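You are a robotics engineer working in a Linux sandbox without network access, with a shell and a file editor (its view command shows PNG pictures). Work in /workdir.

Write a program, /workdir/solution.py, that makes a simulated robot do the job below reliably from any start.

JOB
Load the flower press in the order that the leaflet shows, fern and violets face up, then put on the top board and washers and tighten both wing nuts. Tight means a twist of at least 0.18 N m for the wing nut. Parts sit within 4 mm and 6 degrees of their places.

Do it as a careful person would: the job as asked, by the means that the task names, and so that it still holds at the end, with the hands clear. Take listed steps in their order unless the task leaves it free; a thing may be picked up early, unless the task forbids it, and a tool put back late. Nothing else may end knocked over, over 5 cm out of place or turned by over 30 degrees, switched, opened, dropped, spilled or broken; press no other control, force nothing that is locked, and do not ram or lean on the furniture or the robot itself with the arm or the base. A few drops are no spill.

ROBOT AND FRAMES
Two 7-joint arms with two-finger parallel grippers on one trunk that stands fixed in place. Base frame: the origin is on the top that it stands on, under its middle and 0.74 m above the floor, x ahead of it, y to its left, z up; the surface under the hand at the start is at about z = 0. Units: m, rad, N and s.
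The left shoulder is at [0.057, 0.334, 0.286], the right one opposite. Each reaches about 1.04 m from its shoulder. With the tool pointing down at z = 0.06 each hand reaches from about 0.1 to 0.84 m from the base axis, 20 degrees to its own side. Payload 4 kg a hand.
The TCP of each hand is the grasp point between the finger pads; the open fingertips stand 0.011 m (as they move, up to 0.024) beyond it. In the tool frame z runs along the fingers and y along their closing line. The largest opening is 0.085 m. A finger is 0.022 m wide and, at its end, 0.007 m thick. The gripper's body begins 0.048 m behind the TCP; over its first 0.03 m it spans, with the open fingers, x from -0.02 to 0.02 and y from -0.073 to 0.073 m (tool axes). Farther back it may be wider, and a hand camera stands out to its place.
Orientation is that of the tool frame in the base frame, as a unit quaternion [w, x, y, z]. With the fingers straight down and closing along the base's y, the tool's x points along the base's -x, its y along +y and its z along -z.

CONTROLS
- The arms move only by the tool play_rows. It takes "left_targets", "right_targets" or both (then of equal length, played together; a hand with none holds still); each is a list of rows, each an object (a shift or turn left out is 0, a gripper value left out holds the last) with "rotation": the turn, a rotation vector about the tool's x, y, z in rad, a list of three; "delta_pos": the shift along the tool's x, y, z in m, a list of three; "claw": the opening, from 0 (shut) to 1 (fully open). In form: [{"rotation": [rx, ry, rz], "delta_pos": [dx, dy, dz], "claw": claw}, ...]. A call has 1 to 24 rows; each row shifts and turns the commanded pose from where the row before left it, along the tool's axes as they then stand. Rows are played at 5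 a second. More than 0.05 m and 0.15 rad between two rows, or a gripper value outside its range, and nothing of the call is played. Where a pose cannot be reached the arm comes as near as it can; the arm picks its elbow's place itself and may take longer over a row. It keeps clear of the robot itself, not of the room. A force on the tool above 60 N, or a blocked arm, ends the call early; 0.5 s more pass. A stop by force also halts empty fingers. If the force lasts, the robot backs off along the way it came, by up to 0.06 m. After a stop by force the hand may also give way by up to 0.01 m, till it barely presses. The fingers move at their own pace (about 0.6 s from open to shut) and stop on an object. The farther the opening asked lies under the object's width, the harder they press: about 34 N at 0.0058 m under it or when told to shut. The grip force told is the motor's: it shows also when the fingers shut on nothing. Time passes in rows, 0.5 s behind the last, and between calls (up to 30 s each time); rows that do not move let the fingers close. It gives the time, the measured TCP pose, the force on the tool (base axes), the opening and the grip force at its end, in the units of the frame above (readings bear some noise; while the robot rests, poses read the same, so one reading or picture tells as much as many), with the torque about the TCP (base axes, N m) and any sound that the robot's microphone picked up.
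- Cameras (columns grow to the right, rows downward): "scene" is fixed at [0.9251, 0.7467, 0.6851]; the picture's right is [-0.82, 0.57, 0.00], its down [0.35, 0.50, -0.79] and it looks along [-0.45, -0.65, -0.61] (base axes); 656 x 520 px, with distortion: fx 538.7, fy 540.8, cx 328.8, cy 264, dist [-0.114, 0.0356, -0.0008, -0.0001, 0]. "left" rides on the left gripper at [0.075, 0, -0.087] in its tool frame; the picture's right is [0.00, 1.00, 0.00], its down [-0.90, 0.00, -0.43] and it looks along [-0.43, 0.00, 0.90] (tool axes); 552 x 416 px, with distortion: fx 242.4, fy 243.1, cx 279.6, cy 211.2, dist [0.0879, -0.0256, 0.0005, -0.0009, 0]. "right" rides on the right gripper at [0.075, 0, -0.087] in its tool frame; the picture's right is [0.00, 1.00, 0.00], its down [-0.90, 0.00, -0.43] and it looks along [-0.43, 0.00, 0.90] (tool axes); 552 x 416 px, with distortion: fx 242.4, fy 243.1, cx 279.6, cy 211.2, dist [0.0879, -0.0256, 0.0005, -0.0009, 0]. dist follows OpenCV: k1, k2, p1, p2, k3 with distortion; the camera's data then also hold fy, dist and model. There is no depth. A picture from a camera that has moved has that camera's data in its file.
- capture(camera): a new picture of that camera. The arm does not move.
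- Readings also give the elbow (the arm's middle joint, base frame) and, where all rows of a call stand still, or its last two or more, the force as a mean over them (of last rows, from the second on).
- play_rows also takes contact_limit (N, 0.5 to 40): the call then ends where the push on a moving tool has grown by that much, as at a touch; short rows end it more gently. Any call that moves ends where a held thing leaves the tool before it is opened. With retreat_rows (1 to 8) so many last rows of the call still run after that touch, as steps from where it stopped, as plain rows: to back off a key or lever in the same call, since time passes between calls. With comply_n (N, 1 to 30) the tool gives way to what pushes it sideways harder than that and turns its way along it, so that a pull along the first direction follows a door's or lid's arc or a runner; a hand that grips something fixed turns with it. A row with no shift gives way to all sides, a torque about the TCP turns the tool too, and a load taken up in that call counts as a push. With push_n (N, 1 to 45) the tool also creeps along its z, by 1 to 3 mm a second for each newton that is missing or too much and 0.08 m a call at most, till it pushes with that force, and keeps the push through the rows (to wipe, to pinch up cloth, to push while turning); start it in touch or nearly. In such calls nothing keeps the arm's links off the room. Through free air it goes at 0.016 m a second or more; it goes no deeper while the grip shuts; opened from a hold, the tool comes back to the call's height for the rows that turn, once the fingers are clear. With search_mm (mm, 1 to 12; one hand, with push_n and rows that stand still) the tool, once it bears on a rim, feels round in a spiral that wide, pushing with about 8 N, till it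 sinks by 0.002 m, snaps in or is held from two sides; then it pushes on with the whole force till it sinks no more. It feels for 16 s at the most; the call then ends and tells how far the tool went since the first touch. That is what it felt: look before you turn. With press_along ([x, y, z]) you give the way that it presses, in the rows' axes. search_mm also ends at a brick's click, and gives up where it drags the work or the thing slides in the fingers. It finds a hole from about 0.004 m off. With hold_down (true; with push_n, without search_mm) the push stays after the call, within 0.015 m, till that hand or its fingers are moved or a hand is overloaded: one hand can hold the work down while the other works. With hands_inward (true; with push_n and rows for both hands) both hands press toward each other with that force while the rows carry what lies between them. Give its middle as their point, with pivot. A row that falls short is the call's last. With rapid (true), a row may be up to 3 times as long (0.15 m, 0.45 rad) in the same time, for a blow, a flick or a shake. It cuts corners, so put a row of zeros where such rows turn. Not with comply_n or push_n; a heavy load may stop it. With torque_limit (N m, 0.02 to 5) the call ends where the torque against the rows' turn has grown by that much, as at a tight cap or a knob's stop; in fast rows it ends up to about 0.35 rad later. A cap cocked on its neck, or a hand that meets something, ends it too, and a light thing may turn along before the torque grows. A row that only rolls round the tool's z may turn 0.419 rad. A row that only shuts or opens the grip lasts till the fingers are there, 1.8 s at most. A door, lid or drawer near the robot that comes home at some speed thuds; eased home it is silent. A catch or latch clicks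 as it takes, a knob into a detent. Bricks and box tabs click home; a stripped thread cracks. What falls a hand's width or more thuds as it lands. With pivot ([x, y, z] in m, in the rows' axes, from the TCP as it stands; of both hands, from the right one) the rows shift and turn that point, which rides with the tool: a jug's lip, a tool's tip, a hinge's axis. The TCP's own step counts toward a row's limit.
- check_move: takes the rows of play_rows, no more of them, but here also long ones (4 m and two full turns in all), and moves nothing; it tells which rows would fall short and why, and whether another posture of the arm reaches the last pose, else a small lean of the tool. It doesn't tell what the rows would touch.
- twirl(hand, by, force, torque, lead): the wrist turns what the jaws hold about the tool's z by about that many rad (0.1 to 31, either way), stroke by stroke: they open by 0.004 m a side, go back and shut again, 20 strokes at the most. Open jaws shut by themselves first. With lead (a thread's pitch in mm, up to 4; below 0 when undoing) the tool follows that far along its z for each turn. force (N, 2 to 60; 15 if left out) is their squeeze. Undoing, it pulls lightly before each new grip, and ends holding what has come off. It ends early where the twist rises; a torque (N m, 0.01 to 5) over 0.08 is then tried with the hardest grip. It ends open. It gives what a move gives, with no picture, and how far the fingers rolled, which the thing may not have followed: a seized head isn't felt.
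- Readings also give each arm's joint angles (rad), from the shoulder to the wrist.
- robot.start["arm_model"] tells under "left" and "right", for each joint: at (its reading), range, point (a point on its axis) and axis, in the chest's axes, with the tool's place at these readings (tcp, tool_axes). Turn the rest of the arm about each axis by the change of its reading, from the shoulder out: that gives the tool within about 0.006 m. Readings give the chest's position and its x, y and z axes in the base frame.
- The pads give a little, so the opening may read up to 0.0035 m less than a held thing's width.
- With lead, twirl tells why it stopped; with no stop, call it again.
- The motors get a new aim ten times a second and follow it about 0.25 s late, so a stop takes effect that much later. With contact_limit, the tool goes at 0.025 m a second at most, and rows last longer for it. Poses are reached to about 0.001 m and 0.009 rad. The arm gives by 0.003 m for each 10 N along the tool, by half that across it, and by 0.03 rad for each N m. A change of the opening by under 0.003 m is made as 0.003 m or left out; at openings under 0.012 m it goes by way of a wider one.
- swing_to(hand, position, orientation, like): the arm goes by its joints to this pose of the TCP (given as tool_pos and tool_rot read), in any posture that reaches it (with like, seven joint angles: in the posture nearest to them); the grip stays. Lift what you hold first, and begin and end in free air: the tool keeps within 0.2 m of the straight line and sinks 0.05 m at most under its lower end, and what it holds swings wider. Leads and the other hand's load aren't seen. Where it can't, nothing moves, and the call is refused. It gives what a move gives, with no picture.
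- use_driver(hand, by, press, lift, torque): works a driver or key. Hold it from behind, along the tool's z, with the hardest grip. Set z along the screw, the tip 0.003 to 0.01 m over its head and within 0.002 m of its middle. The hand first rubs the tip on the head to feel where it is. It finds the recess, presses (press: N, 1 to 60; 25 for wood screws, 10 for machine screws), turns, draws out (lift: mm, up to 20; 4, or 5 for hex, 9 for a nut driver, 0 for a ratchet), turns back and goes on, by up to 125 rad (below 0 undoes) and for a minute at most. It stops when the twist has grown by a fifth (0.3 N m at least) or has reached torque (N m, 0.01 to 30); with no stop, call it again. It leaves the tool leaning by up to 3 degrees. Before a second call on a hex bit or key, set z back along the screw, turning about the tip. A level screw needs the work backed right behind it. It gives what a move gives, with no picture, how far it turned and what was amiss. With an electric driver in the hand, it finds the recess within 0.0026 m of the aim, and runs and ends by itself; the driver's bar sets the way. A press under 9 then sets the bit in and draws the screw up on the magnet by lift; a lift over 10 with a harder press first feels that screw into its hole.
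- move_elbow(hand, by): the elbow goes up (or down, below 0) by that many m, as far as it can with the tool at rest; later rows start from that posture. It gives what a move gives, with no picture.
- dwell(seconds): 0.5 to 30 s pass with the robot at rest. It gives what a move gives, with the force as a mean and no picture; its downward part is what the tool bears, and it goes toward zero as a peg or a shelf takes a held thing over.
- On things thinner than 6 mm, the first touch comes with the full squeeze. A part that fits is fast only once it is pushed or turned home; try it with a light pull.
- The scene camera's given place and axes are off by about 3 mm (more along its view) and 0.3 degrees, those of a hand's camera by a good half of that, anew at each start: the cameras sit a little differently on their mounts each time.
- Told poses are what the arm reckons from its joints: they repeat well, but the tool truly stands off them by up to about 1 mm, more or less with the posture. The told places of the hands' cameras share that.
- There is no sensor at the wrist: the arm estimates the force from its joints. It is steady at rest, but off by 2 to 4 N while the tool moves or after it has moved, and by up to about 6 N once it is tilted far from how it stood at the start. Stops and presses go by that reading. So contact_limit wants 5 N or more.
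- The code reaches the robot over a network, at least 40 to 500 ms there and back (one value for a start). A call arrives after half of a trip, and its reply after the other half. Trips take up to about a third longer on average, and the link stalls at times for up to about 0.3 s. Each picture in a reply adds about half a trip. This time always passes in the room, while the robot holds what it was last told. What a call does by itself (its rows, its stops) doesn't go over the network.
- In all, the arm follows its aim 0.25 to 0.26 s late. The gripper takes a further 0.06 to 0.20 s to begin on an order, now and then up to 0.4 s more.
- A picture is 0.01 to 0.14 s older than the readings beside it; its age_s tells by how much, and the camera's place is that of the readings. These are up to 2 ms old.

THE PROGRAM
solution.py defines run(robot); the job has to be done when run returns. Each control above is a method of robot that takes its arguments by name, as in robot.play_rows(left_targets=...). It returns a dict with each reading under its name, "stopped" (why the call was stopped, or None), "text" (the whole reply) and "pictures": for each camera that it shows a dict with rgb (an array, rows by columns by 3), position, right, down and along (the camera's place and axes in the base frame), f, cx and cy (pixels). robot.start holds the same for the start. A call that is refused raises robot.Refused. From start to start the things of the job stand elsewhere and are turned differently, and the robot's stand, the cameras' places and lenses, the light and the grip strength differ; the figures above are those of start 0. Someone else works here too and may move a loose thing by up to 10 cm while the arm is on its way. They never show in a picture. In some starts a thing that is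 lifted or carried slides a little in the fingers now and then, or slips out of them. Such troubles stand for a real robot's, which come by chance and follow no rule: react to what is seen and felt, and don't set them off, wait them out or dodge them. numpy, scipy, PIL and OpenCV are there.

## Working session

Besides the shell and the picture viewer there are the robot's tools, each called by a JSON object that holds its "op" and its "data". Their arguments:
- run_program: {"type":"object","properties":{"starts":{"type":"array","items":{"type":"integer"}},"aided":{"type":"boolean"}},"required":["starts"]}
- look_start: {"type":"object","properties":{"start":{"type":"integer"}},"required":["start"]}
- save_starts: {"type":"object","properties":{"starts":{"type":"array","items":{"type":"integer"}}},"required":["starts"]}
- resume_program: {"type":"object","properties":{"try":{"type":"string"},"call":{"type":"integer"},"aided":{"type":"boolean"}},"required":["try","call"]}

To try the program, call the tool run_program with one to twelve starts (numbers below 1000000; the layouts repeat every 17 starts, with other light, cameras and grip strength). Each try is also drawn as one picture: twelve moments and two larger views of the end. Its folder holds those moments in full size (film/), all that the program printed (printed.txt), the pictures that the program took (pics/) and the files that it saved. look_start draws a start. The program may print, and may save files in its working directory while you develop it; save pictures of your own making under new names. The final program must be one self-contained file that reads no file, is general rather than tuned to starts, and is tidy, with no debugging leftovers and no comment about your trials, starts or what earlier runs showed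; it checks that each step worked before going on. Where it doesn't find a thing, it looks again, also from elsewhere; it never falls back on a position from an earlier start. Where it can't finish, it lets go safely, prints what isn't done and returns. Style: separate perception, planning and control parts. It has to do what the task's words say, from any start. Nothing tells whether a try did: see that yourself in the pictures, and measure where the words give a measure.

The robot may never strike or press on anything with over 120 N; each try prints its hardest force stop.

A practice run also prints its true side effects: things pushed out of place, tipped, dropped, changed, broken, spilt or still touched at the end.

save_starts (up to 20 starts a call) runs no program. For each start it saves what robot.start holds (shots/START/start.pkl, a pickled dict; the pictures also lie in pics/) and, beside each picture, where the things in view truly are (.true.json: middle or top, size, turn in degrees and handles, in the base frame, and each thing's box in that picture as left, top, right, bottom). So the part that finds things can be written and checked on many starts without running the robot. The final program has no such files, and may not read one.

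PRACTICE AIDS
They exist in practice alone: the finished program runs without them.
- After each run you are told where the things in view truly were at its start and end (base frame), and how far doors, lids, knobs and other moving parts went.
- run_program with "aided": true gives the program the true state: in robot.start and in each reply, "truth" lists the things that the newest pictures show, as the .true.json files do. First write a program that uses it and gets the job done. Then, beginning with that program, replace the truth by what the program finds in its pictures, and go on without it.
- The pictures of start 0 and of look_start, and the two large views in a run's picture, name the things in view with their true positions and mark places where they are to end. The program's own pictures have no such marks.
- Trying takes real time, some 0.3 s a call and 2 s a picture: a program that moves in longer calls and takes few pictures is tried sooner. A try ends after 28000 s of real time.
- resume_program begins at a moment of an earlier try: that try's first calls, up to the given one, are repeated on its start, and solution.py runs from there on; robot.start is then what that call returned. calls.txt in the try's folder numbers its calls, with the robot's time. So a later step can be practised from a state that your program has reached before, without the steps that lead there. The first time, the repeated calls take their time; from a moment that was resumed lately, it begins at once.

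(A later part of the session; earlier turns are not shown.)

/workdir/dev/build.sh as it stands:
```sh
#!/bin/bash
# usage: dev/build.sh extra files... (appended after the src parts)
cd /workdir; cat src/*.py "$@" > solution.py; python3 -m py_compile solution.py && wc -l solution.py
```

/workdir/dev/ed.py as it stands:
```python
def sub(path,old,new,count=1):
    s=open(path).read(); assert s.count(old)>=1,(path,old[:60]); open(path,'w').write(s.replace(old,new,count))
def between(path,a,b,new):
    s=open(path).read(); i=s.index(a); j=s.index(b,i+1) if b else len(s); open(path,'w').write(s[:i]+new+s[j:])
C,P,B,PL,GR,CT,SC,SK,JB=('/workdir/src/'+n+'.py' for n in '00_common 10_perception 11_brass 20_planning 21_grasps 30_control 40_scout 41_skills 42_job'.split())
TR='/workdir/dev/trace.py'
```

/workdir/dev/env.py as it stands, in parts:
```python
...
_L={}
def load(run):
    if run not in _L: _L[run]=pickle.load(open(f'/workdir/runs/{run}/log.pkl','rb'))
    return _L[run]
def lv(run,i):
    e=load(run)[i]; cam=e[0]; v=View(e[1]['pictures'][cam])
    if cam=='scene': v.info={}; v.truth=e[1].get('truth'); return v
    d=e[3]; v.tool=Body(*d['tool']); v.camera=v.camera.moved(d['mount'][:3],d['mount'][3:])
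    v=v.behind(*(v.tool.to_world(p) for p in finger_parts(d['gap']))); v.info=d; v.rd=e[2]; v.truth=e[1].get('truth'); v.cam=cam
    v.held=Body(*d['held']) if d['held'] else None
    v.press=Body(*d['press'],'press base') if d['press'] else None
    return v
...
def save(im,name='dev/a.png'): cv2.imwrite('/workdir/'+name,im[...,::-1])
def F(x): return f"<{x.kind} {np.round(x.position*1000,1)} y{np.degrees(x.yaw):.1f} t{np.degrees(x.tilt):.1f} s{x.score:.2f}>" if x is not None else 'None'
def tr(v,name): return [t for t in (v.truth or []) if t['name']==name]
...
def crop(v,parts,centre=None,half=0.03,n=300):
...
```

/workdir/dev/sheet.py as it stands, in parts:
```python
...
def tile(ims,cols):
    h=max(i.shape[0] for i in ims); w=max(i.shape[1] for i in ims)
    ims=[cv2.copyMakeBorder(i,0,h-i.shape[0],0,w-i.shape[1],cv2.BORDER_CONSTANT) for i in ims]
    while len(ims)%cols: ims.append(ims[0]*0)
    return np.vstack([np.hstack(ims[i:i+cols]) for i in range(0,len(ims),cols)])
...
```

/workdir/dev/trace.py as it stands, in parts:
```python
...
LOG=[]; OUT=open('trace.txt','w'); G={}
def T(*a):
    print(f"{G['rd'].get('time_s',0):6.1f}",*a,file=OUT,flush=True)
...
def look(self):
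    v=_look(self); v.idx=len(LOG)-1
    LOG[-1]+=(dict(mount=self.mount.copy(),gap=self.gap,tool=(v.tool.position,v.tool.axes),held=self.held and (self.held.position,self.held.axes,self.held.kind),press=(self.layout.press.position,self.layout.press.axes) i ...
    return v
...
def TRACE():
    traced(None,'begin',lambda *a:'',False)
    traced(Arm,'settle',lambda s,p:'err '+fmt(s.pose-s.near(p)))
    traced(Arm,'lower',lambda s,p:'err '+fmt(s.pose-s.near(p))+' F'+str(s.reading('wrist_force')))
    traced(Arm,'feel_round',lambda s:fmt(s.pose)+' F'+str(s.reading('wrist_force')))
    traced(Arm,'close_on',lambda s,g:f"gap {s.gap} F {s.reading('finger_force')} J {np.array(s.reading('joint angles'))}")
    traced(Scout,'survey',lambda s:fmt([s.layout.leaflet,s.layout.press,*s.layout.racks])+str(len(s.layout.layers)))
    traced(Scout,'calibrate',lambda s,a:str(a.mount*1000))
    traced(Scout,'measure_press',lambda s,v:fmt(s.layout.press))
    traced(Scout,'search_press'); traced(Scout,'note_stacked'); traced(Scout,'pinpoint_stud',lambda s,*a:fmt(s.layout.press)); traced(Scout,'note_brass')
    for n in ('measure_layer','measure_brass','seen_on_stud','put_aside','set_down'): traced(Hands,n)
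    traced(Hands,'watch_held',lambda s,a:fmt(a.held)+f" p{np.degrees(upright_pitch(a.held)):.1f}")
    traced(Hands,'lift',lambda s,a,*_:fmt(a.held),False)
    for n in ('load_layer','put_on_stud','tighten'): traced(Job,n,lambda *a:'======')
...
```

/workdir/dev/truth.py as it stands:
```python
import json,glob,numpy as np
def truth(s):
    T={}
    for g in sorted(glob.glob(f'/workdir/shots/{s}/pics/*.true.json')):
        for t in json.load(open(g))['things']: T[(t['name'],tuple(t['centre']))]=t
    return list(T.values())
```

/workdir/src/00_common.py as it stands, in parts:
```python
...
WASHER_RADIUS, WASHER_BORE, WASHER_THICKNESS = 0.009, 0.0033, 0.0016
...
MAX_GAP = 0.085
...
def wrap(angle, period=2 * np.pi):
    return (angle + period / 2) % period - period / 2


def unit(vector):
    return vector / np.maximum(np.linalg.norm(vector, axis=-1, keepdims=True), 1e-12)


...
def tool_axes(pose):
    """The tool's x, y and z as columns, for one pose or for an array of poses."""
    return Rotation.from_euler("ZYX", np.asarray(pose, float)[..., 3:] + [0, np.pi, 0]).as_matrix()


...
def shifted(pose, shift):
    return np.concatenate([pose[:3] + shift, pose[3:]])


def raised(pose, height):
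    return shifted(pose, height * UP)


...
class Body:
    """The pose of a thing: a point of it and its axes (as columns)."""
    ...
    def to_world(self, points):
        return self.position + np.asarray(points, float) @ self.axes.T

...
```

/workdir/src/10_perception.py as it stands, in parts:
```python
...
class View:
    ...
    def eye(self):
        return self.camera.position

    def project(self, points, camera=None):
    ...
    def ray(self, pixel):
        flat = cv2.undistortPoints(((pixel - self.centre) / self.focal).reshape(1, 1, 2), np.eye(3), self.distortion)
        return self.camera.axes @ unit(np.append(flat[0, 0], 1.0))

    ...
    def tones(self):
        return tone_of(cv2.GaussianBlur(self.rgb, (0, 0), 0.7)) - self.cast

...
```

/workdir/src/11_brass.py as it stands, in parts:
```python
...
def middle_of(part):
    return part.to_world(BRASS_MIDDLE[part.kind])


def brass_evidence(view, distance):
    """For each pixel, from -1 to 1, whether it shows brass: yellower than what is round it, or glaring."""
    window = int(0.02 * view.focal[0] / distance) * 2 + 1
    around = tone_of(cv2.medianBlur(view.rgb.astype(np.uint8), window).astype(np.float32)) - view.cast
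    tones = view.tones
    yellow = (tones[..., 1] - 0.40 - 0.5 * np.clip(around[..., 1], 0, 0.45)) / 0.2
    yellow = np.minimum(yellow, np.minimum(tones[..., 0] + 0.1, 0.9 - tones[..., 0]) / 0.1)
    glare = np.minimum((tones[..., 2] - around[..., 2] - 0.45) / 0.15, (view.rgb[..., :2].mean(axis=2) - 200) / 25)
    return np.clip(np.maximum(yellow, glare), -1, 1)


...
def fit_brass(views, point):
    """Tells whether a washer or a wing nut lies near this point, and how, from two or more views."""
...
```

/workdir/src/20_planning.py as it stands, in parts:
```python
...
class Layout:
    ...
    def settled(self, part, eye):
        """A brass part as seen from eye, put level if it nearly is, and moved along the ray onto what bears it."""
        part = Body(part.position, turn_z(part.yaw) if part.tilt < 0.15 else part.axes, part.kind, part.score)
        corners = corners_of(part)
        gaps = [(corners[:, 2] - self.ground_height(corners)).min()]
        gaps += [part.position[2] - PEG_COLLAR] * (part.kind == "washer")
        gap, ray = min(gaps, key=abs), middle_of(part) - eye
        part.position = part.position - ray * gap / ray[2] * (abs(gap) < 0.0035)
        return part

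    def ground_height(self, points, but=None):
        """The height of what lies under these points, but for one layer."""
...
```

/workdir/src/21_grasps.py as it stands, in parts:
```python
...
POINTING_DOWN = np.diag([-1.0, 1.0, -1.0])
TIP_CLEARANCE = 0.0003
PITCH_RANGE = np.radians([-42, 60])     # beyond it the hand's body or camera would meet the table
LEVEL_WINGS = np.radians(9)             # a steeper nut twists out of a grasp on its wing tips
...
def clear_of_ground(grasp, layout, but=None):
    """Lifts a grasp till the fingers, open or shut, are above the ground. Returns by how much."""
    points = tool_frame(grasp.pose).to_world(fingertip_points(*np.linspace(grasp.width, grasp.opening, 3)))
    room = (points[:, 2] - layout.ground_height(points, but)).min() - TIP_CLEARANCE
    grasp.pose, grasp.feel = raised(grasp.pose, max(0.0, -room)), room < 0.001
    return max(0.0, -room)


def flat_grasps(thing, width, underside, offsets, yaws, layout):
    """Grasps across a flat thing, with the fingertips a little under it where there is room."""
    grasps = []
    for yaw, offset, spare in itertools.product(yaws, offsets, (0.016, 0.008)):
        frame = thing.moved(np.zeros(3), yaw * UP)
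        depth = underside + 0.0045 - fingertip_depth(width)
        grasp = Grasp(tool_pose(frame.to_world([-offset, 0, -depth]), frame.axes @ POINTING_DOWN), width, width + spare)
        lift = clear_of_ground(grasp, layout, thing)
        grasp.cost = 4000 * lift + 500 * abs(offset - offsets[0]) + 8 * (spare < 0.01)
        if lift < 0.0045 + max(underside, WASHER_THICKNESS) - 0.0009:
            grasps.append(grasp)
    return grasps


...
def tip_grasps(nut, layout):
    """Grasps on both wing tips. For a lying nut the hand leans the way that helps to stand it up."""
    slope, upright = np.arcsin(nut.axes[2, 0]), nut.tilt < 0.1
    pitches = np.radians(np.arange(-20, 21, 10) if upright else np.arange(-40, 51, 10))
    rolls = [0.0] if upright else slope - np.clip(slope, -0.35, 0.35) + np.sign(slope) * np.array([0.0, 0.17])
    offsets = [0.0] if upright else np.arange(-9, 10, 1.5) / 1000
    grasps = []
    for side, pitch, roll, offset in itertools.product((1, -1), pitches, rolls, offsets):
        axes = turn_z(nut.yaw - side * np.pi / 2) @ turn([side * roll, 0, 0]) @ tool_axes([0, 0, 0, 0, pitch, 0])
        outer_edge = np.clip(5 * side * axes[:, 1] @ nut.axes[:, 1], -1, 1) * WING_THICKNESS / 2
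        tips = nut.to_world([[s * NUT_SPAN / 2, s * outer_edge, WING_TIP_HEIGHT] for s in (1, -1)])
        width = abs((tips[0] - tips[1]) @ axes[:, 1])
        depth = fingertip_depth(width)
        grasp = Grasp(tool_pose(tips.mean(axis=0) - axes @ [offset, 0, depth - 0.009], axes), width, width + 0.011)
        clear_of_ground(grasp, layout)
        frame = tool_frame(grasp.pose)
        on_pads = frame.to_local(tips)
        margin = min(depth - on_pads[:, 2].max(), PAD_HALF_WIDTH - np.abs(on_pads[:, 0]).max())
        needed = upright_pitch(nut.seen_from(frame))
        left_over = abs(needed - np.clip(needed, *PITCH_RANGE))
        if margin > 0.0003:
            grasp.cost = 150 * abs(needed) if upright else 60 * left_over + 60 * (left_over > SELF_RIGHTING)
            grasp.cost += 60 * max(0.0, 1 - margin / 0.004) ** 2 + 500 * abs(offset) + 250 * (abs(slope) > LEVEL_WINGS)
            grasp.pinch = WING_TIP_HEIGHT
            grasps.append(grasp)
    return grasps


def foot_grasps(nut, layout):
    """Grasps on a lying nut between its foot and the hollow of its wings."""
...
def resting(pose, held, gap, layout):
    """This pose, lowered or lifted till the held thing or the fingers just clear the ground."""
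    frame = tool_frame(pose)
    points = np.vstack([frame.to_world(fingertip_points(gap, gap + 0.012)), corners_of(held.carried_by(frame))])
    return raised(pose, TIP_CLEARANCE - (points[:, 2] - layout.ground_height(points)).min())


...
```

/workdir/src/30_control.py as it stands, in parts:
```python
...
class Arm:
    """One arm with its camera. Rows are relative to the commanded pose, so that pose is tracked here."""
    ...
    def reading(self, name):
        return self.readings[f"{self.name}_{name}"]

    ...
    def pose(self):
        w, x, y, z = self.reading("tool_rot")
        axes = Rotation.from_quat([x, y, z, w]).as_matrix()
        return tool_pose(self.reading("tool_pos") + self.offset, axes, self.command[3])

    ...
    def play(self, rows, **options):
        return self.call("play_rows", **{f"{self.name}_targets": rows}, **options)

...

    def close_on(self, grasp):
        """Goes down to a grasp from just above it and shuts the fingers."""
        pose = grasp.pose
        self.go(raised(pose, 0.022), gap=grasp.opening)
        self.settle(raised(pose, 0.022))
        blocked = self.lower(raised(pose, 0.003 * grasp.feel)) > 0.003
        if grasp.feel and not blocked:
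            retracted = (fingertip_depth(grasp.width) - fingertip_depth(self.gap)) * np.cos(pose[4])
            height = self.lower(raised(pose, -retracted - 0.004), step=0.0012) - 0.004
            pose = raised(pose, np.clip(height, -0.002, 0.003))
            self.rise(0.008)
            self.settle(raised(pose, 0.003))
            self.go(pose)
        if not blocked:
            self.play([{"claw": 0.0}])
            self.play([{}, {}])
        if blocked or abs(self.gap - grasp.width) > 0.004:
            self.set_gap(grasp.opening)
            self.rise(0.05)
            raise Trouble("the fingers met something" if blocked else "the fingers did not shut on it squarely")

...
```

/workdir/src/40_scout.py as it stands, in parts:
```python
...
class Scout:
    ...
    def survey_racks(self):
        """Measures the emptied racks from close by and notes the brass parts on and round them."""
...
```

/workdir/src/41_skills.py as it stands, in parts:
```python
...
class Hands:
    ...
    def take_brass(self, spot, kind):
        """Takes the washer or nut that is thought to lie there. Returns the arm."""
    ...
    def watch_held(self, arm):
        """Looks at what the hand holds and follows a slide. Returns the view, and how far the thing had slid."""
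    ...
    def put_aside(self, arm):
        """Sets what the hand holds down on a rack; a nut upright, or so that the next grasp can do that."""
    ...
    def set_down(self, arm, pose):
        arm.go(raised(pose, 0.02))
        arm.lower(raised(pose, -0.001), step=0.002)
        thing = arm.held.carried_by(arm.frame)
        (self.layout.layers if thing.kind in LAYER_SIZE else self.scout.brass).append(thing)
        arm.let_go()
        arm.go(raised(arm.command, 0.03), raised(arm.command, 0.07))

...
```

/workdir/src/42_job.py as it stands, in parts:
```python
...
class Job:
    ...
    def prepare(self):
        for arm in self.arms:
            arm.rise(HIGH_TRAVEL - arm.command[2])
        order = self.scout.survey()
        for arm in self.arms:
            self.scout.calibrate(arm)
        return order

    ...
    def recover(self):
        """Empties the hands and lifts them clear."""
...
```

View /workdir/dev/a.png

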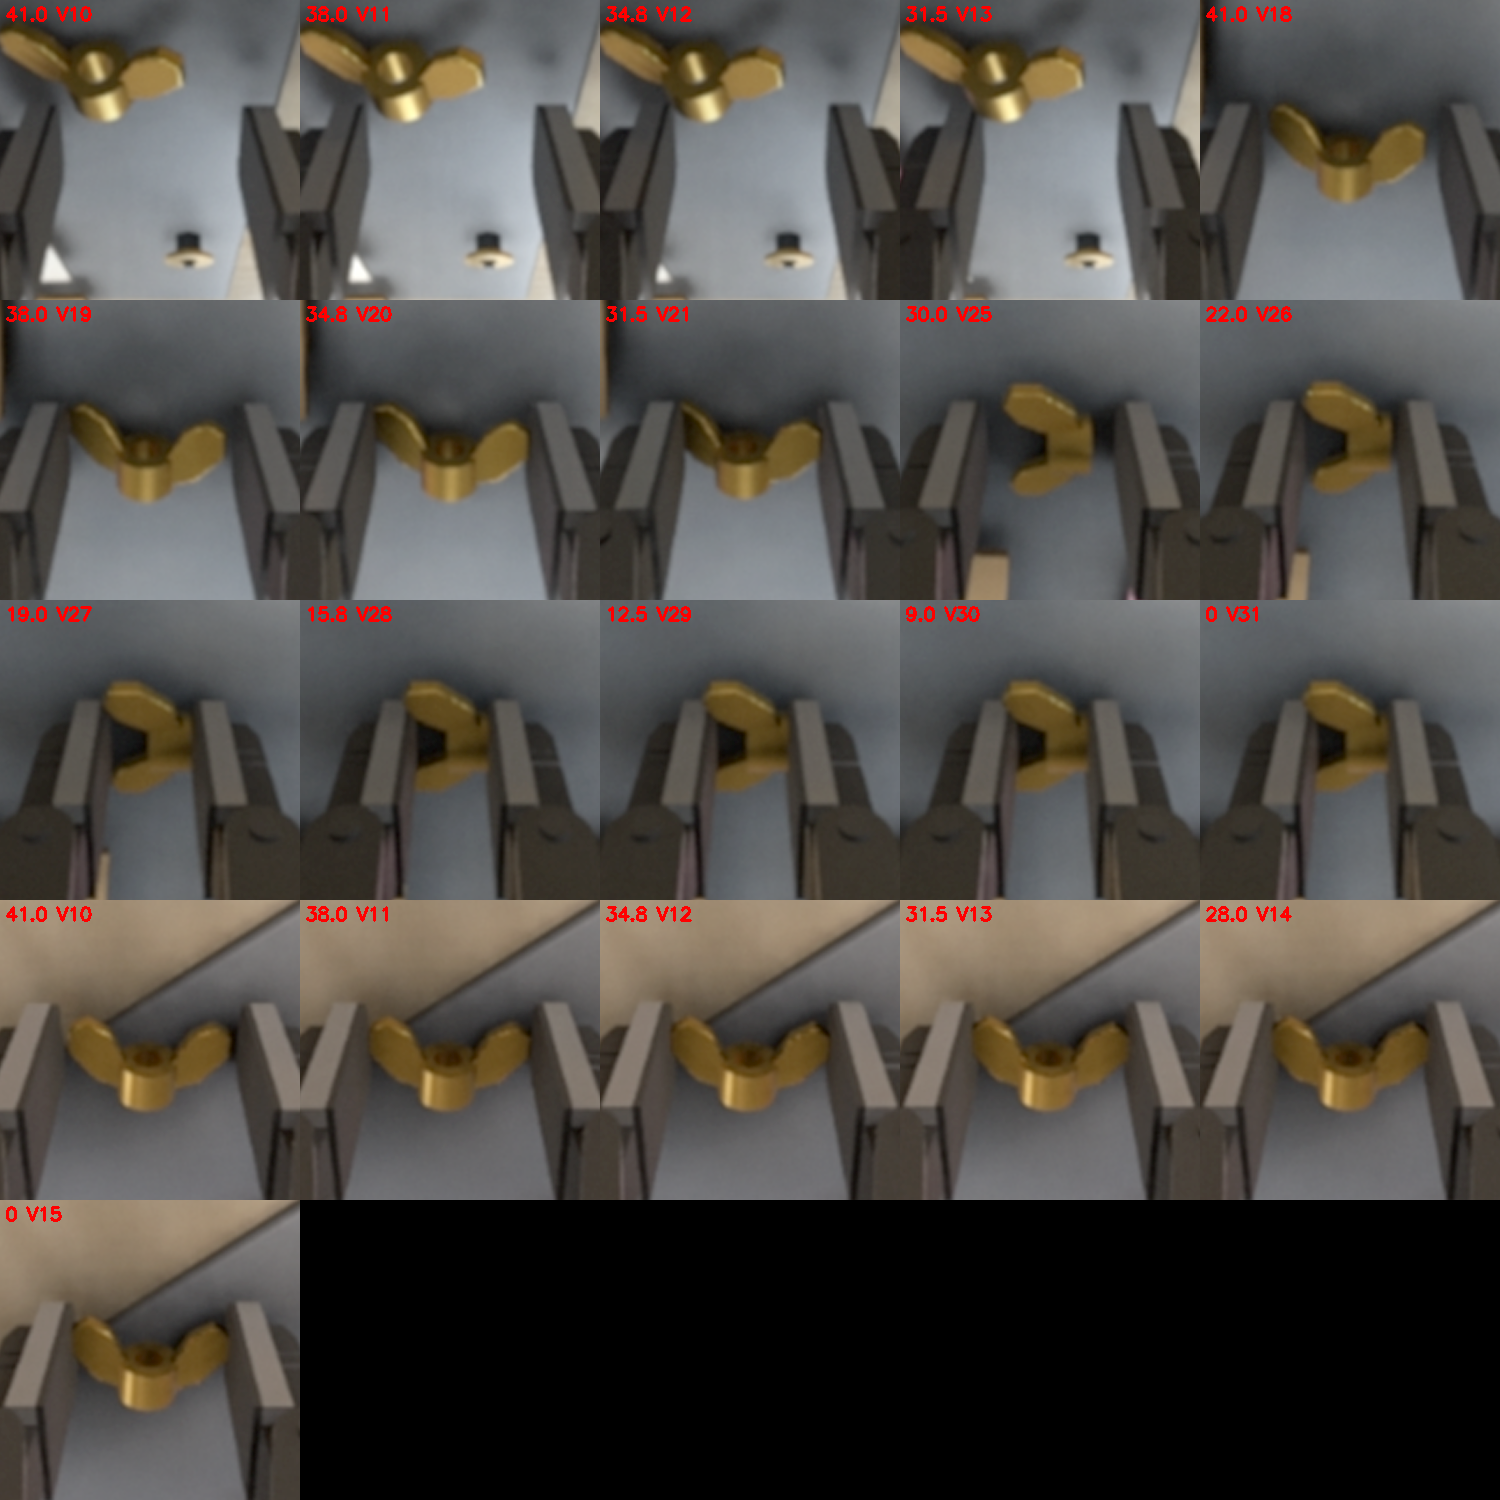

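```bash
cd /workdir && sed -n '1,200p' runs/021_start3/trace.txt | grep -v "survey\|calibrate" | sed -n '8,22p' | cut -c1-220; sed -n '30,48p' runs/021_start3/calls.txt | tr '\n' ';'; cat > dev/w4.py <<'E'
exec(open('dev/env.py').read())
ims=[]
for run,idx in (('020_start3',(7,8)),('020_start3',(9,10)),('020_start0',(7,8)),('021_start4',(7,8))):
    vs=[lv(run,i) for i in idx]; v=vs[0]; t=min(tr(v,'wing nut'),key=lambda t:np.linalg.norm(v.tool.position-t['centre']))
    nut=fit_brass(vs,np.array(t['centre'])); print(t['centre'],t['yaw'],F(nut),nut.to_world([0,0,0.0095])*1000,np.degrees(np.arcsin(nut.axes[2,0])),v.info['mount']*1000)
    for v in vs: ims.append(crop(v,[nut],None,0.024,400))
save(tile(ims,4))
E
python3 dev/w4.py
```

```text
  57.9 measure_brass right <wing nut [ 515. -401.    3.] y0.0 t0.0 r0 s0.00> [ 515.  -401.    91.5][195.   0.   0.] -> <wing nut [ 506.6 -398.9   13.6] y76.9 t93.8 r4 s0.90> 
  61.4 begin  -> Opt(right [ 526.2 -403.3   92.3][167.2 -30.   -0. ] c1) 
  61.4 ### -30 <wing nut [ 506.5 -398.9   13. ] y77.2 t90.0 r-0 s1.00> Grasp([ 526.2 -403.3   32.3][167.2 -30.   -0. ] feel=True c1) tips on pad [[  4.8 -18.   19.6]
 [  4.8  18.   19.6]]
  63.5 settle right [ 526.2 -403.3   52.3][167.2 -30.   -0. ] -> None err [ 0.1 -0.  -0.1][-0.1  0.   0.1]
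  65.0 lower right [ 526.2 -403.3   35.3][167.2 -30.   -0. ] -> 0.0001 err [-0.2 -0.1  0.1][-0.  -0.2 -0. ] F[-0.8, -0.1, 1.9]
  65.9 settle right [ 526.2 -403.3   32.3][167.2 -30.   -0. ] -> None err [ 0.  -0.   0.2][-0.1 -0.1 -0. ]
  68.0   step 47.0 V9 [ 526.4 -403.3   32.7][-193.   -30.1   -0. ] 0.0472 0.0 [-1.1, -0.4, 2.3] [([0.545, -0.397, 0.013], 84.0, 90, [0.001, 0.024])]
  70.7   step 41.0 V10 [ 526.4 -403.2   32.3][-193.   -29.7   -0.1] 0.0413 0.1 [-0.4, 0.2, 1.4] [([0.545, -0.397, 0.013], 84.0, 90, [0.001, 0.024])]
  73.6   step 38.0 V11 [ 526.5 -403.3   32.2][-193.   -29.7   -0.1] 0.0381 0.0 [-0.5, 0.2, 1.5] [([0.545, -0.397, 0.013], 84.0, 90, [0.001, 0.024])]
  76.4   step 34.8 V12 [ 526.5 -403.3   32.2][-193.   -29.7   -0.1] 0.0352 0.1 [-0.5, 0.2, 1.4] [([0.545, -0.397, 0.013], 84.0, 90, [0.001, 0.024])]
  79.3   step 31.5 V13 [ 526.5 -403.4   32. ][-193.   -29.7   -0.1] 0.0312 0.1 [-0.5, 0.2, 1.5] [([0.545, -0.397, 0.013], 84.0, 90, [0.001, 0.024])]
  82.7   after V14 {'name': 'wing nut', 'centre': [0.545, -0.397, 0.013], 'size': [0.036, 0.014, 0.019], 'yaw': 84.0, 'tilt': 90, 'foot_top_z': [0.001, 0.024]}
  84.9 begin  -> Opt(right [ 477.4 -378.9   96.5][165.   0.   0.] c0) 
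  86.6 measure_brass right <wing nut [ 545. -397.    3.] y0.0 t0.0 r0 s0.00> [ 545.  -397.    91.5][165.   0.   0.] -> <wing nut [ 537.2 -396.1   14.6] y84.8 t93.1 r-21 s0.89> 
30 56.4 s capture;31 57.9 s play_rows;32 58.1 s capture;33 59.4 s check_move;34 61.4 s play_rows;35 62.5 s play_rows;36 63.5 s play_rows;37 65.0 s play_rows;38 65.9 s play_rows;39 66.8 s play_rows;40 68.0 s play_rows;41 68.2 s capture;42 69.5 s play_rows;43 70.7 s play_rows;44 70.9 s capture;45 72.5 s play_rows;46 73.6 s play_rows;47 73.8 s capture;48 75.3 s play_rows;[0.515, -0.401, 0.013] 78.0 <wing nut [ 506.2 -398.7   11.7] y78.1 t94.8 s0.91> [ 515.49 -400.74   10.91] -5.465693699133218 [ 0.49  0.58 -1.33  0.85  0.33  0.04]
[0.515, -0.401, 0.013] 78.0 <wing nut [ 506.9 -399.1   11.5] y77.7 t85.0 s0.88> [ 516.12 -401.08   12.29] -0.9750629670142857 [ 0.49  0.58 -1.33  0.85  0.33  0.04]
[0.496, -0.302, 0.013] 64.0 <wing nut [ 488.8 -297.5   13.9] y63.1 t94.1 s0.92> [ 497.27 -301.74   13.24] 4.234792153734588 [-0.58 -0.26  0.71  0.04 -0.15  0.06]
[0.525, -0.402, 0.013] -34.0 <wing nut [ 531.5 -390.7   10. ] y-27.2 t100.4 s0.81> [ 526.52 -398.63    8.27] -23.431293740037052 [ 0.79  1.45 -2.43 -0.16  0.23 -0.08]
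```

View /workdir/dev/a.png

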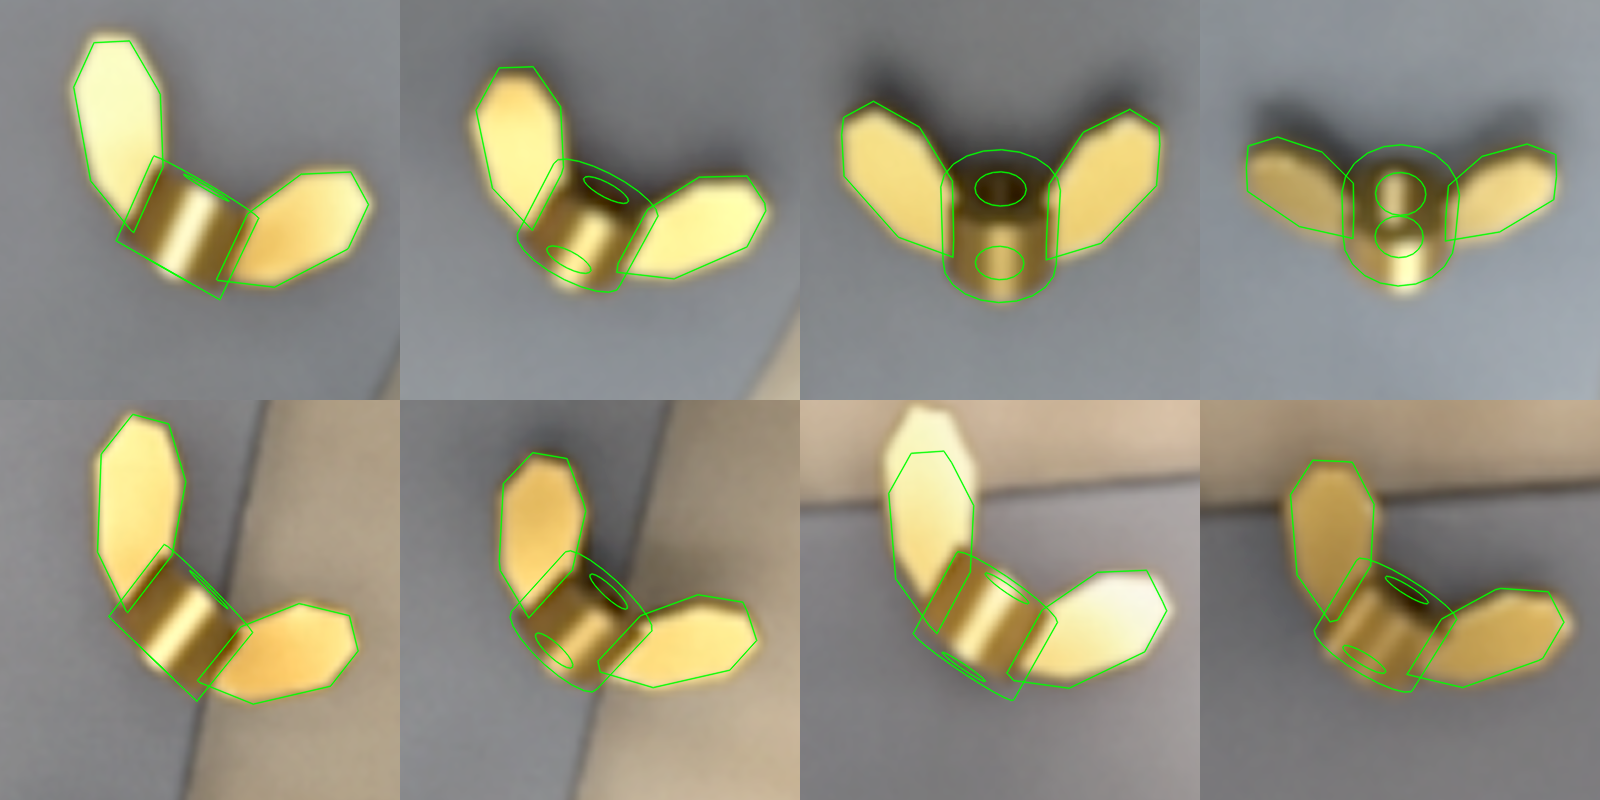

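```bash
cd /workdir && sed -n '/^def tone_of/,/^def /p;/^def climb/,/^def /p' src/10_perception.py; cat > dev/pairs.py <<'E'
import re,glob,os
def nut_pairs():
    out=[]
    for d in sorted(glob.glob('/workdir/runs/0[12]*')):
        run=os.path.basename(d)
        if not os.path.exists(d+'/log.pkl') or run[:3] in('010','017','018','019'): continue
        L=load(run); last=None
        for i in range(len(L)-1):
            if L[i][0]=='scene' or L[i+1][0]!=L[i][0] or len(L[i])<4 or L[i][3]['held'] or abs(L[i][3]['gap']-0.065)>0.003 or abs(L[i+1][3]['gap']-0.065)>0.003 or last==i-1: continue
            a,b=L[i][3]['tool'],L[i+1][3]['tool']
            if np.abs(a[1]-b[1]).max()>0.02 or not 0.05<np.linalg.norm(a[0]-b[0])<0.12: continue
            c=b[0]+b[1][:,2]*0.08
            ts=[t for t in L[i+1][1].get('truth',[]) if t['name']=='wing nut' and np.linalg.norm(c-t['centre'])<0.04]
            if ts: out.append((run,i,ts[0])); last=i
        _L.clear()
    return out
E
cat > dev/w4.py <<'E'
exec(open('dev/env.py').read()); exec(open('dev/pairs.py').read())
P=nut_pairs(); data=[]
for run,i,t in P:
    data.append((run,i,t,[load(run)[i],load(run)[i+1]]))
    if len(_L)>1: _L.pop(next(iter(_L)))
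pickle.dump(data,open('dev/pairs.pkl','wb')); print(len(data))
v=lv('021_start4',7); t=tr(v,'wing nut')[0]
c=v.project(np.array([0.525,-0.402,0.013])).astype(int); print(c)
for dy in range(-42,0,6):
    print([ (v.rgb[c[1]+dy,c[0]+dx].astype(int).tolist(),np.round(v.tones[c[1]+dy,c[0]+dx],2).tolist()) for dx in (-30,-16)])
E
python3 dev/w4.py
```

```text
def tone_of(colours):
    logs = np.log(colours + 4)
    return np.stack([logs[..., 0] - logs[..., 1], logs[..., 1] - logs[..., 2], logs.mean(axis=-1)], axis=-1)


def material_costs(tones):
def climb(score, start, steps, tries):
    """Maximises score from start by the simplex method. Returns the place and its score."""
    result = minimize(lambda x: -score(start + x * steps), np.zeros(len(start)), method="Nelder-Mead",
                      options={"initial_simplex": np.eye(len(start) + 1, len(start), -1), "maxfev": tries,
                               "xatol": 0.02, "fatol": np.inf})
    return start + result.x * steps, -result.fun


# ======================================================================================
# Perception: the boxes, which are the press base, the layers and the racks
# ======================================================================================

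BOX_SIZE = {**LAYER_SIZE, "press base": BASE_SIZE, "closed press": BASE_SIZE, "rack": RACK_SIZE}
LYING = np.array([0.02, 0.02, 0, 0, 0, 0.2])        # how far a pose may be off, for each freedom
HELD = np.array([0.006, 0.0005, 0.003, 0.01, 0.08, 0.01])
ANYHOW = np.array([0.02, 0.02, 0.01, 0.15, 0.15, 0.2])
BLOOM = 0.27                        # bright areas look this many pixels too wide
MOUNT_SPREAD = np.array([0.0012, 0.0012, 0.004, 0.002, 0.002, 0.002])


def in_plain_sight(view, leaflet, points):
82
[279 100]
[([193, 165, 131], [0.14000000059604645, 0.25, 5.039999961853027]), ([188, 159, 126], [0.15000000596046448, 0.25, 5.010000228881836])]
[([191, 163, 130], [0.14000000059604645, 0.25, 5.03000020980835]), ([187, 159, 125], [0.15000000596046448, 0.25999999046325684, 5.0])]
[([186, 160, 128], [0.14000000059604645, 0.23999999463558197, 5.010000228881836]), ([179, 149, 118], [0.1599999964237213, 0.25999999046325684, 4.949999809265137])]
[([179, 154, 124], [0.14000000059604645, 0.23999999463558197, 4.96999979019165]), ([250, 243, 181], [0.019999999552965164, 0.3199999928474426, 5.340000152587891])]
[([165, 142, 114], [0.12999999523162842, 0.23999999463558197, 4.889999866485596]), ([247, 242, 167], [0.009999999776482582, 0.38999998569488525, 5.320000171661377])]
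[([147, 127, 103], [0.12999999523162842, 0.23000000417232513, 4.769999980926514]), ([247, 234, 146], [0.03999999910593033, 0.49000000953674316, 5.269999980926514])]
[([101, 99, 101], [0.009999999776482582, 0.009999999776482582, 4.570000171661377]), ([247, 222, 126], [0.09000000357627869, 0.5899999737739563, 5.199999809265137])]
```

```bash
cd /workdir && python3 - <<'E'
exec(open('dev/ed.py').read())
sub(B,'''    glare = np.minimum((tones[..., 2] - around[..., 2] - 0.45) / 0.15, (view.rgb[..., :2].mean(axis=2) - 200) / 25)
''','''    glare = np.minimum.reduce([(tones[..., 2] - around[..., 2] - 0.18) / 0.1, (view.rgb[..., 1] - 200) / 20,
                               (0.115 - tones[..., 0]) / 0.04])
''')
E
cat > dev/w5.py <<'E'
exec(open('dev/env.py').read())
data=pickle.load(open('dev/pairs.pkl','rb'))
def views_of(run,i,es):
    _L[run]={i:es[0],i+1:es[1]}; return [lv(run,i),lv(run,i+1)]
if __name__=='__main__':
  import multiprocessing as mp
  def one(k):
    run,i,t,es=data[k]
    if t['tilt']<30: return None
    vs=views_of(run,i,es); nut=fit_brass(vs,np.array(t['centre']))
    h=round(1000*(t['foot_top_z'][1]-t['foot_top_z'][0]))
    base=unit((vs[1].eye-vs[0].eye)*[1,1,0]); ray=unit(middle_of(nut)-vs[1].eye)
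    return f"{run} {i} truth t{t['tilt']} h{h} | t{np.degrees(nut.tilt):.0f} r{np.degrees(np.arcsin(nut.axes[2,0])):.0f} dyaw{np.degrees(wrap(nut.yaw-np.radians(t['yaw']),np.pi)):.0f} s{nut.score:.2f} err{np.round((nut.to_world([0,0,0.0095])-t['centre'])*1000,1)} ray.z{ray@nut.axes[:,2]:.2f} ray.x{ray@nut.axes[:,0]:.2f}"
  with mp.Pool(2) as p:
    for r in p.imap(one,range(len(data))):
        if r: print(r)
E
time python3 dev/w5.py
```

```text
014_start3 62 truth t90 h23 | t93 r20 dyaw-1 s0.88 err[ 0.5  0.1 -0.5] ray.z-0.18 ray.x-0.64
014_start3 65 truth t90 h23 | t94 r19 dyaw-2 s0.90 err[ 0.3  0.4 -0.9] ray.z-0.33 ray.x-0.19
014_start3 68 truth t90 h23 | t92 r18 dyaw-2 s0.90 err[ 0.3  0.5 -1.2] ray.z-0.35 ray.x-0.18
014_start8 60 truth t90 h23 | t95 r-16 dyaw1 s0.92 err[0.2 0.3 0.2] ray.z-0.11 ray.x-0.14
014_start8 88 truth t90 h23 | t93 r-16 dyaw1 s0.92 err[0.3 0.4 0.3] ray.z-0.22 ray.x-0.03
015_start2 7 truth t90 h14 | t88 r1 dyaw1 s0.90 err[-0.8  0.3 -0.2] ray.z-0.06 ray.x0.06
015_start2 9 truth t90 h14 | t88 r-0 dyaw0 s0.90 err[ 0.1  0.7 -0.9] ray.z-0.90 ray.x-0.01
015_start2 17 truth t90 h23 | t88 r-21 dyaw-1 s0.88 err[-0.8 -0.1 -1.3] ray.z0.33 ray.x0.49
015_start2 19 truth t90 h23 | t90 r-27 dyaw6 s0.86 err[-0.4  0.4 -0.7] ray.z-0.45 ray.x0.31
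015_start3 7 truth t90 h14 | t95 r3 dyaw-1 s0.91 err[ 0.8 -0.1 -1. ] ray.z-0.29 ray.x-0.22
015_start3 9 truth t90 h14 | t85 r-2 dyaw-0 s0.89 err[ 0.9 -0.  -0.9] ray.z-0.84 ray.x0.03
015_start8 7 truth t90 h23 | t96 r-16 dyaw0 s0.92 err[ 0.6  0.3 -0.3] ray.z-0.09 ray.x-0.09
015_start8 9 truth t90 h23 | t85 r-18 dyaw-1 s0.88 err[-0.3 -0.6 -0.3] ray.z-0.04 ray.x0.16
015_start8 12 truth t90 h23 | t88 r-20 dyaw0 s0.85 err[-0.8 -0.7 -1.5] ray.z-0.13 ray.x0.34
015_start8 14 truth t90 h23 | t96 r-21 dyaw1 s0.89 err[-0.7 -0.5 -1.6] ray.z-0.32 ray.x0.21
015_start8 16 truth t90 h23 | t83 r-18 dyaw2 s0.83 err[-1.  -1.2 -0.7] ray.z-0.93 ray.x0.09
015_start9 7 truth t86 h15 | t84 r3 dyaw0 s0.91 err[ 0.7  1.  -0.3] ray.z0.21 ray.x0.19
015_start9 9 truth t86 h15 | t81 r5 dyaw-1 s0.88 err[0.2 0.9 0.1] ray.z-0.76 ray.x-0.09
016_start0 7 truth t90 h14 | t94 r3 dyaw-1 s0.92 err[1.3 0.2 0.4] ray.z-0.24 ray.x-0.33
016_start0 9 truth t90 h14 | t88 r-5 dyaw4 s0.86 err[ 1.2  0.2 -0.6] ray.z-0.82 ray.x0.20
016_start0 13 truth t90 h23 | t92 r-21 dyaw-0 s0.91 err[ 2.   0.7 -0.1] ray.z0.43 ray.x0.31
016_start0 17 truth t90 h23 | t88 r-18 dyaw0 s0.91 err[ 1.1  0.8 -1.5] ray.z0.36 ray.x0.31
016_start10 7 truth t90 h14 | t91 r-2 dyaw-1 s0.90 err[ 0.1  1.2 -1.3] ray.z0.02 ray.x0.43
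016_start10 9 truth t90 h14 | t86 r-2 dyaw-2 s0.93 err[-0.6  0.5 -0.9] ray.z0.74 ray.x0.04
016_start10 13 truth t90 h23 | t89 r17 dyaw0 s0.92 err[ 0.1  1.4 -0.2] ray.z0.03 ray.x-0.70
016_start10 15 truth t90 h23 | t89 r16 dyaw-0 s0.92 err[-0.1  1.1 -0.9] ray.z0.43 ray.x-0.68
016_start10 17 truth t90 h23 | t87 r15 dyaw-0 s0.91 err[-0.8  0.9 -1.7] ray.z0.60 ray.x-0.40
016_start10 19 truth t90 h23 | t86 r16 dyaw0 s0.91 err[-0.1  1.6 -0.5] ray.z0.58 ray.x-0.41
016_start10 21 truth t90 h23 | t85 r16 dyaw1 s0.92 err[-0.6  0.9 -1.6] ray.z0.57 ray.x-0.41
016_start10 23 truth t90 h23 | t86 r16 dyaw1 s0.91 err[-0.3  1.2 -1.4] ray.z0.57 ray.x-0.42
016_start10 25 truth t90 h23 | t87 r16 dyaw2 s0.91 err[-0.3  1.4 -1.2] ray.z0.58 ray.x-0.43
016_start2 7 truth t90 h23 | t88 r-21 dyaw-0 s0.89 err[-0.8  0.2  0.2] ray.z0.34 ray.x0.47
016_start2 9 truth t90 h23 | t88 r-18 dyaw-0 s0.88 err[-1.1  0.1 -1.4] ray.z0.34 ray.x0.43
016_start2 11 truth t90 h23 | t99 r-24 dyaw2 s0.91 err[-0.1  0.1 -1.5] ray.z-0.39 ray.x0.23
016_start2 15 truth t90 h23 | t91 r-21 dyaw0 s0.89 err[-0.1 -0.7 -2. ] ray.z-0.14 ray.x0.68
016_start2 17 truth t90 h23 | t91 r-24 dyaw4 s0.86 err[-0.2 -0.4 -0.6] ray.z-0.66 ray.x0.21
016_start2 21 truth t90 h23 | t93 r-15 dyaw-2 s0.90 err[ 0.3  0.  -0.7] ray.z-0.01 ray.x-0.15
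016_start2 23 truth t90 h23 | t90 r-11 dyaw0 s0.85 err[0.  0.1 0.6] ray.z0.36 ray.x0.01
016_start2 27 truth t90 h23 | t88 r-17 dyaw-0 s0.86 err[-0.7  0.1 -0.2] ray.z0.36 ray.x0.28
016_start2 29 truth t90 h23 | t89 r-17 dyaw-0 s0.87 err[-0.5  0.1 -0.5] ray.z0.37 ray.x0.27
016_start2 31 truth t90 h23 | t88 r-17 dyaw0 s0.86 err[-0.6  0.1 -1.5] ray.z0.36 ray.x0.27
016_start2 33 truth t90 h23 | t101 r-26 dyaw2 s0.90 err[ 0.3  0.1 -1. ] ray.z-0.35 ray.x0.26
016_start3 7 truth t90 h14 | t94 r2 dyaw-1 s0.91 err[ 0.7 -0.2 -1. ] ray.z-0.29 ray.x-0.22
016_start3 9 truth t90 h14 | t87 r-1 dyaw-0 s0.88 err[ 0.5  0.  -1.1] ray.z-0.82 ray.x0.03
016_start3 13 truth t117 h21 | t110 r8 dyaw-2 s0.89 err[ 0.5  0.1 -2.2] ray.z-0.04 ray.x-0.04
016_start3 15 truth t117 h21 | t115 r6 dyaw-2 s0.90 err[ 0.7 -0.3 -0.7] ray.z-0.15 ray.x-0.10
016_start3 20 truth t117 h21 | t111 r6 dyaw-0 s0.89 err[ 0.4 -0.4 -1.9] ray.z-0.04 ray.x-0.01
016_start3 22 truth t117 h21 | t114 r-5 dyaw2 s0.91 err[ 0.9 -0.3 -1. ] ray.z-0.32 ray.x0.09
016_start3 27 truth t117 h21 | t111 r8 dyaw-1 s0.90 err[-0.3 -0.1 -2.7] ray.z-0.04 ray.x-0.06
016_start3 32 truth t117 h21 | t109 r6 dyaw-1 s0.90 err[-0.   0.  -2.8] ray.z-0.03 ray.x0.08
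016_start3 34 truth t117 h21 | t111 r4 dyaw-1 s0.90 err[ 0.   0.2 -2.2] ray.z0.05 ray.x0.20
020_start0 7 truth t90 h14 | t94 r4 dyaw-1 s0.92 err[1.2 0.2 0. ] ray.z-0.24 ray.x-0.33
020_start0 9 truth t90 h14 | t85 r-2 dyaw2 s0.83 err[ 1.2  0.2 -0.7] ray.z-0.93 ray.x0.12
020_start0 11 truth t90 h14 | t83 r-0 dyaw-1 s0.83 err[ 1.3  0.4 -0.7] ray.z-0.94 ray.x-0.05
020_start3 7 truth t90 h14 | t94 r-6 dyaw1 s0.91 err[ 0.6  0.3 -2. ] ray.z-0.30 ray.x-0.08
020_start3 9 truth t90 h14 | t86 r1 dyaw-2 s0.88 err[ 1.3  0.  -0.5] ray.z-0.84 ray.x-0.04
020_start4 7 truth t90 h14 | t94 r-5 dyaw-0 s0.91 err[ 1.4  2.6 -2.7] ray.z-0.28 ray.x-0.14
020_start4 9 truth t90 h14 | t87 r1 dyaw-3 s0.86 err[ 1.2  1.6 -1.1] ray.z-0.89 ray.x-0.16
020_start4 11 truth t90 h14 | t86 r1 dyaw-2 s0.88 err[ 2.2  2.4 -3. ] ray.z-0.84 ray.x0.00
020_start9 7 truth t90 h23 | t89 r-19 dyaw-1 s0.90 err[ 0.3 -2.5 -1.4] ray.z0.33 ray.x0.47
020_start9 9 truth t90 h23 | t91 r-8 dyaw1 s0.83 err[-0.5 -3.7  2.7] ray.z0.01 ray.x-0.56
020_start9 11 truth t90 h23 | t88 r-18 dyaw2 s0.88 err[ 1.7  0.1 -0.9] ray.z-0.90 ray.x0.10
020_start9 13 truth t90 h23 | t90 r-10 dyaw1 s0.86 err[ 0.3 -2.6  0.7] ray.z0.03 ray.x-0.50
020_start9 15 truth t86 h15 | t82 r-1 dyaw-0 s0.92 err[ 0.2  0.7 -1.4] ray.z0.18 ray.x-0.22
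020_start9 17 truth t86 h15 | t81 r4 dyaw-1 s0.87 err[0.1 0.4 1.8] ray.z-0.77 ray.x-0.07
021_start3 7 truth t90 h14 | t94 r4 dyaw-1 s0.90 err[0.9 0.1 0.2] ray.z-0.30 ray.x-0.26
021_start3 15 truth t90 h23 | t92 r-19 dyaw1 s0.88 err[ 0.3  0.2 -1.7] ray.z-0.37 ray.x0.37
021_start3 23 truth t90 h23 | t91 r-21 dyaw1 s0.88 err[-0.1 -0.1 -0.9] ray.z-0.39 ray.x0.40
021_start4 7 truth t90 h14 | t95 r-1 dyaw-1 s0.90 err[ 1.4  2.  -1.6] ray.z-0.27 ray.x-0.20
real	0m20.130s
user	0m38.061s
sys	0m1.408s
```

```bash
cd /workdir && python3 - <<'E'
exec(open('dev/ed.py').read())
sub(GR,'TIP_CLEARANCE = 0.0003','TIP_CLEARANCE = 0.001')
sub(GR,'''    room = (points[:, 2] - layout.ground_height(points, but)).min() - TIP_CLEARANCE
    grasp.pose, grasp.feel = raised(grasp.pose, max(0.0, -room)), room < 0.001
    return max(0.0, -room)
''','''    lift = max(0.0, TIP_CLEARANCE - (points[:, 2] - layout.ground_height(points, but)).min())
    grasp.pose = raised(grasp.pose, lift)
    return lift
''')
sub(GR,'''        if lift < 0.0045 + max(underside, WASHER_THICKNESS) - 0.0009:
''','''        grasp.feel = lift > 0.003 + underside / 2
        if lift < 0.0045 + max(underside, WASHER_THICKNESS):
''')
sub(GR,"return raised(pose, TIP_CLEARANCE - (points","return raised(pose, 0.0003 - (points")
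sub(CT,'''            pose = raised(pose, np.clip(height, -0.002, 0.003))
''','''            pose = raised(pose, np.clip(height + 0.0005, -0.002, 0.003))
''')
sub(CT,'''            self.play([{"claw": 0.0}])
            self.play([{}, {}])
''','''            self.shut(grasp.width)
''')
sub(CT,'''    def close_on(self, grasp):''','''    def shut(self, width):
        """Closes the fingers on something of this width, in small steps so as not to knock it away."""
        gaps = np.arange(min(self.gap - 0.003, width + 0.005), width - 0.005, -0.0031)
        self.play([{"claw": gap / MAX_GAP} for gap in gaps] + [{"claw": 0.0}])
        self.play([{}, {}])

    def close_on(self, grasp):''')
sub(PL,'''        gaps = [(corners[:, 2] - self.ground_height(corners)).min()]
''','''        gaps = [(corners[:, 2] - self.ground_height(corners)).min()]
''')
E
cat > dev/exp4.py <<'E'

def main_gym(robot):
    global nut_grasps,free_spots
    free_spots=lambda layout,others,across=None,height=0.0:[s for s in [(rack.to_world([-0.09,y,0]),rack.yaw) for rack in layout.racks for y in (-0.11,-0.05,0,0.05,0.11)] if all(np.linalg.norm(s[0]-p)>0.055 for p in others)]
    job=Job(robot); job.prepare(); job.scout.survey_racks(); hands=job.hands
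    lying=[np.array(t['centre']) for t in robot.start['truth'] if t['name']=='wing nut' and t['tilt']>30]
    at=min(lying,key=lambda p:p[1])
    job.scout.brass[:]=[b for b in job.scout.brass if np.linalg.norm((b.position-at)[:2])>0.025]
    keep=list(job.scout.brass)
    shut=Arm.shut
    def fast(s,w): s.play([{'claw':0.0}]); s.play([{},{}])
    variants=itertools.cycle([(-15,'slow',0),(-30,'slow',0),(-15,'slow',1.5),(-15,'fast',0),(-30,'slow',1.5),(0,'fast',1.5)])
    want=next(variants)
    def only(nut,layout):
        G['foot']=abs(np.arcsin(nut.axes[2,0]))>LEVEL_WINGS
        Arm.shut=fast if want[1]=='fast' and not G['foot'] else shut
        if G['foot']: return foot_grasps(nut,layout)
        gs=[g for g in tip_grasps(nut,layout) if abs(np.degrees(g.pose[4])-want[0])<3]
        for g in gs: g.pose=shifted(g.pose,tool_axes(g.pose)[:,1]*want[2]/1000)
        return gs
    nut_grasps=only
    for k in range(12):
        job.scout.brass[:]=keep+[Body(at*[1,1,0]+[0,0,0.003],np.eye(3),'wing nut')]
        T('### want',want); G['foot']=None; res='ok'
        try:
            arm=hands.take_brass(job.scout.brass[-1],'wing nut'); res+=f" {arm.gap*1000:.1f}/{arm.reading('finger_force'):.0f}"
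            if G['foot']: hands.put_aside(arm)
            else: hands.watch_held(arm); hands.set_down(arm,G['gp'])
        except Trouble as e:
            res='FAIL '+str(e)[4:22]; job.recover(); arm=min(job.arms,key=lambda a:a.parked)
        arm.look(); ts=[t for t in LOG[-1][1]['truth'] if t['name']=='wing nut' and np.linalg.norm((arm.pose[:3]-t['centre'])[:2])<0.1]
        t=min(ts,key=lambda t:np.linalg.norm(arm.pose[:3]-t['centre'])) if ts else None
        if t: at=np.array(t['centre'])
        print('foot' if G['foot'] else want,res,t and (t['tilt'],round(1000*np.diff(t['foot_top_z'])[0])),end='; ')
        if not G['foot']: want=next(variants)
_co=Arm.close_on
def co(s,g):
    G['gp']=g.pose; return _co(s,g)
Arm.close_on=co
G['main']=main_gym
E
sed -i 's/np.arange(-40, 51, 10))/np.arange(-30, 46, 15))/' src/21_grasps.py
sed -i "s/traced(Arm,'lower',lambda s,p:/traced(Arm,'lower',lambda s,p,*a:/; s/traced(Arm,'feel_round'/traced(Arm,'shut',lambda s,w:f\"gap {s.gap} F {s.reading('finger_force')} {fmt(s.pose)}\"); traced(Arm,'feel_round'/" dev/trace.py
dev/build.sh dev/trace.py dev/exp4.py
```

```text
2221 solution.py
```

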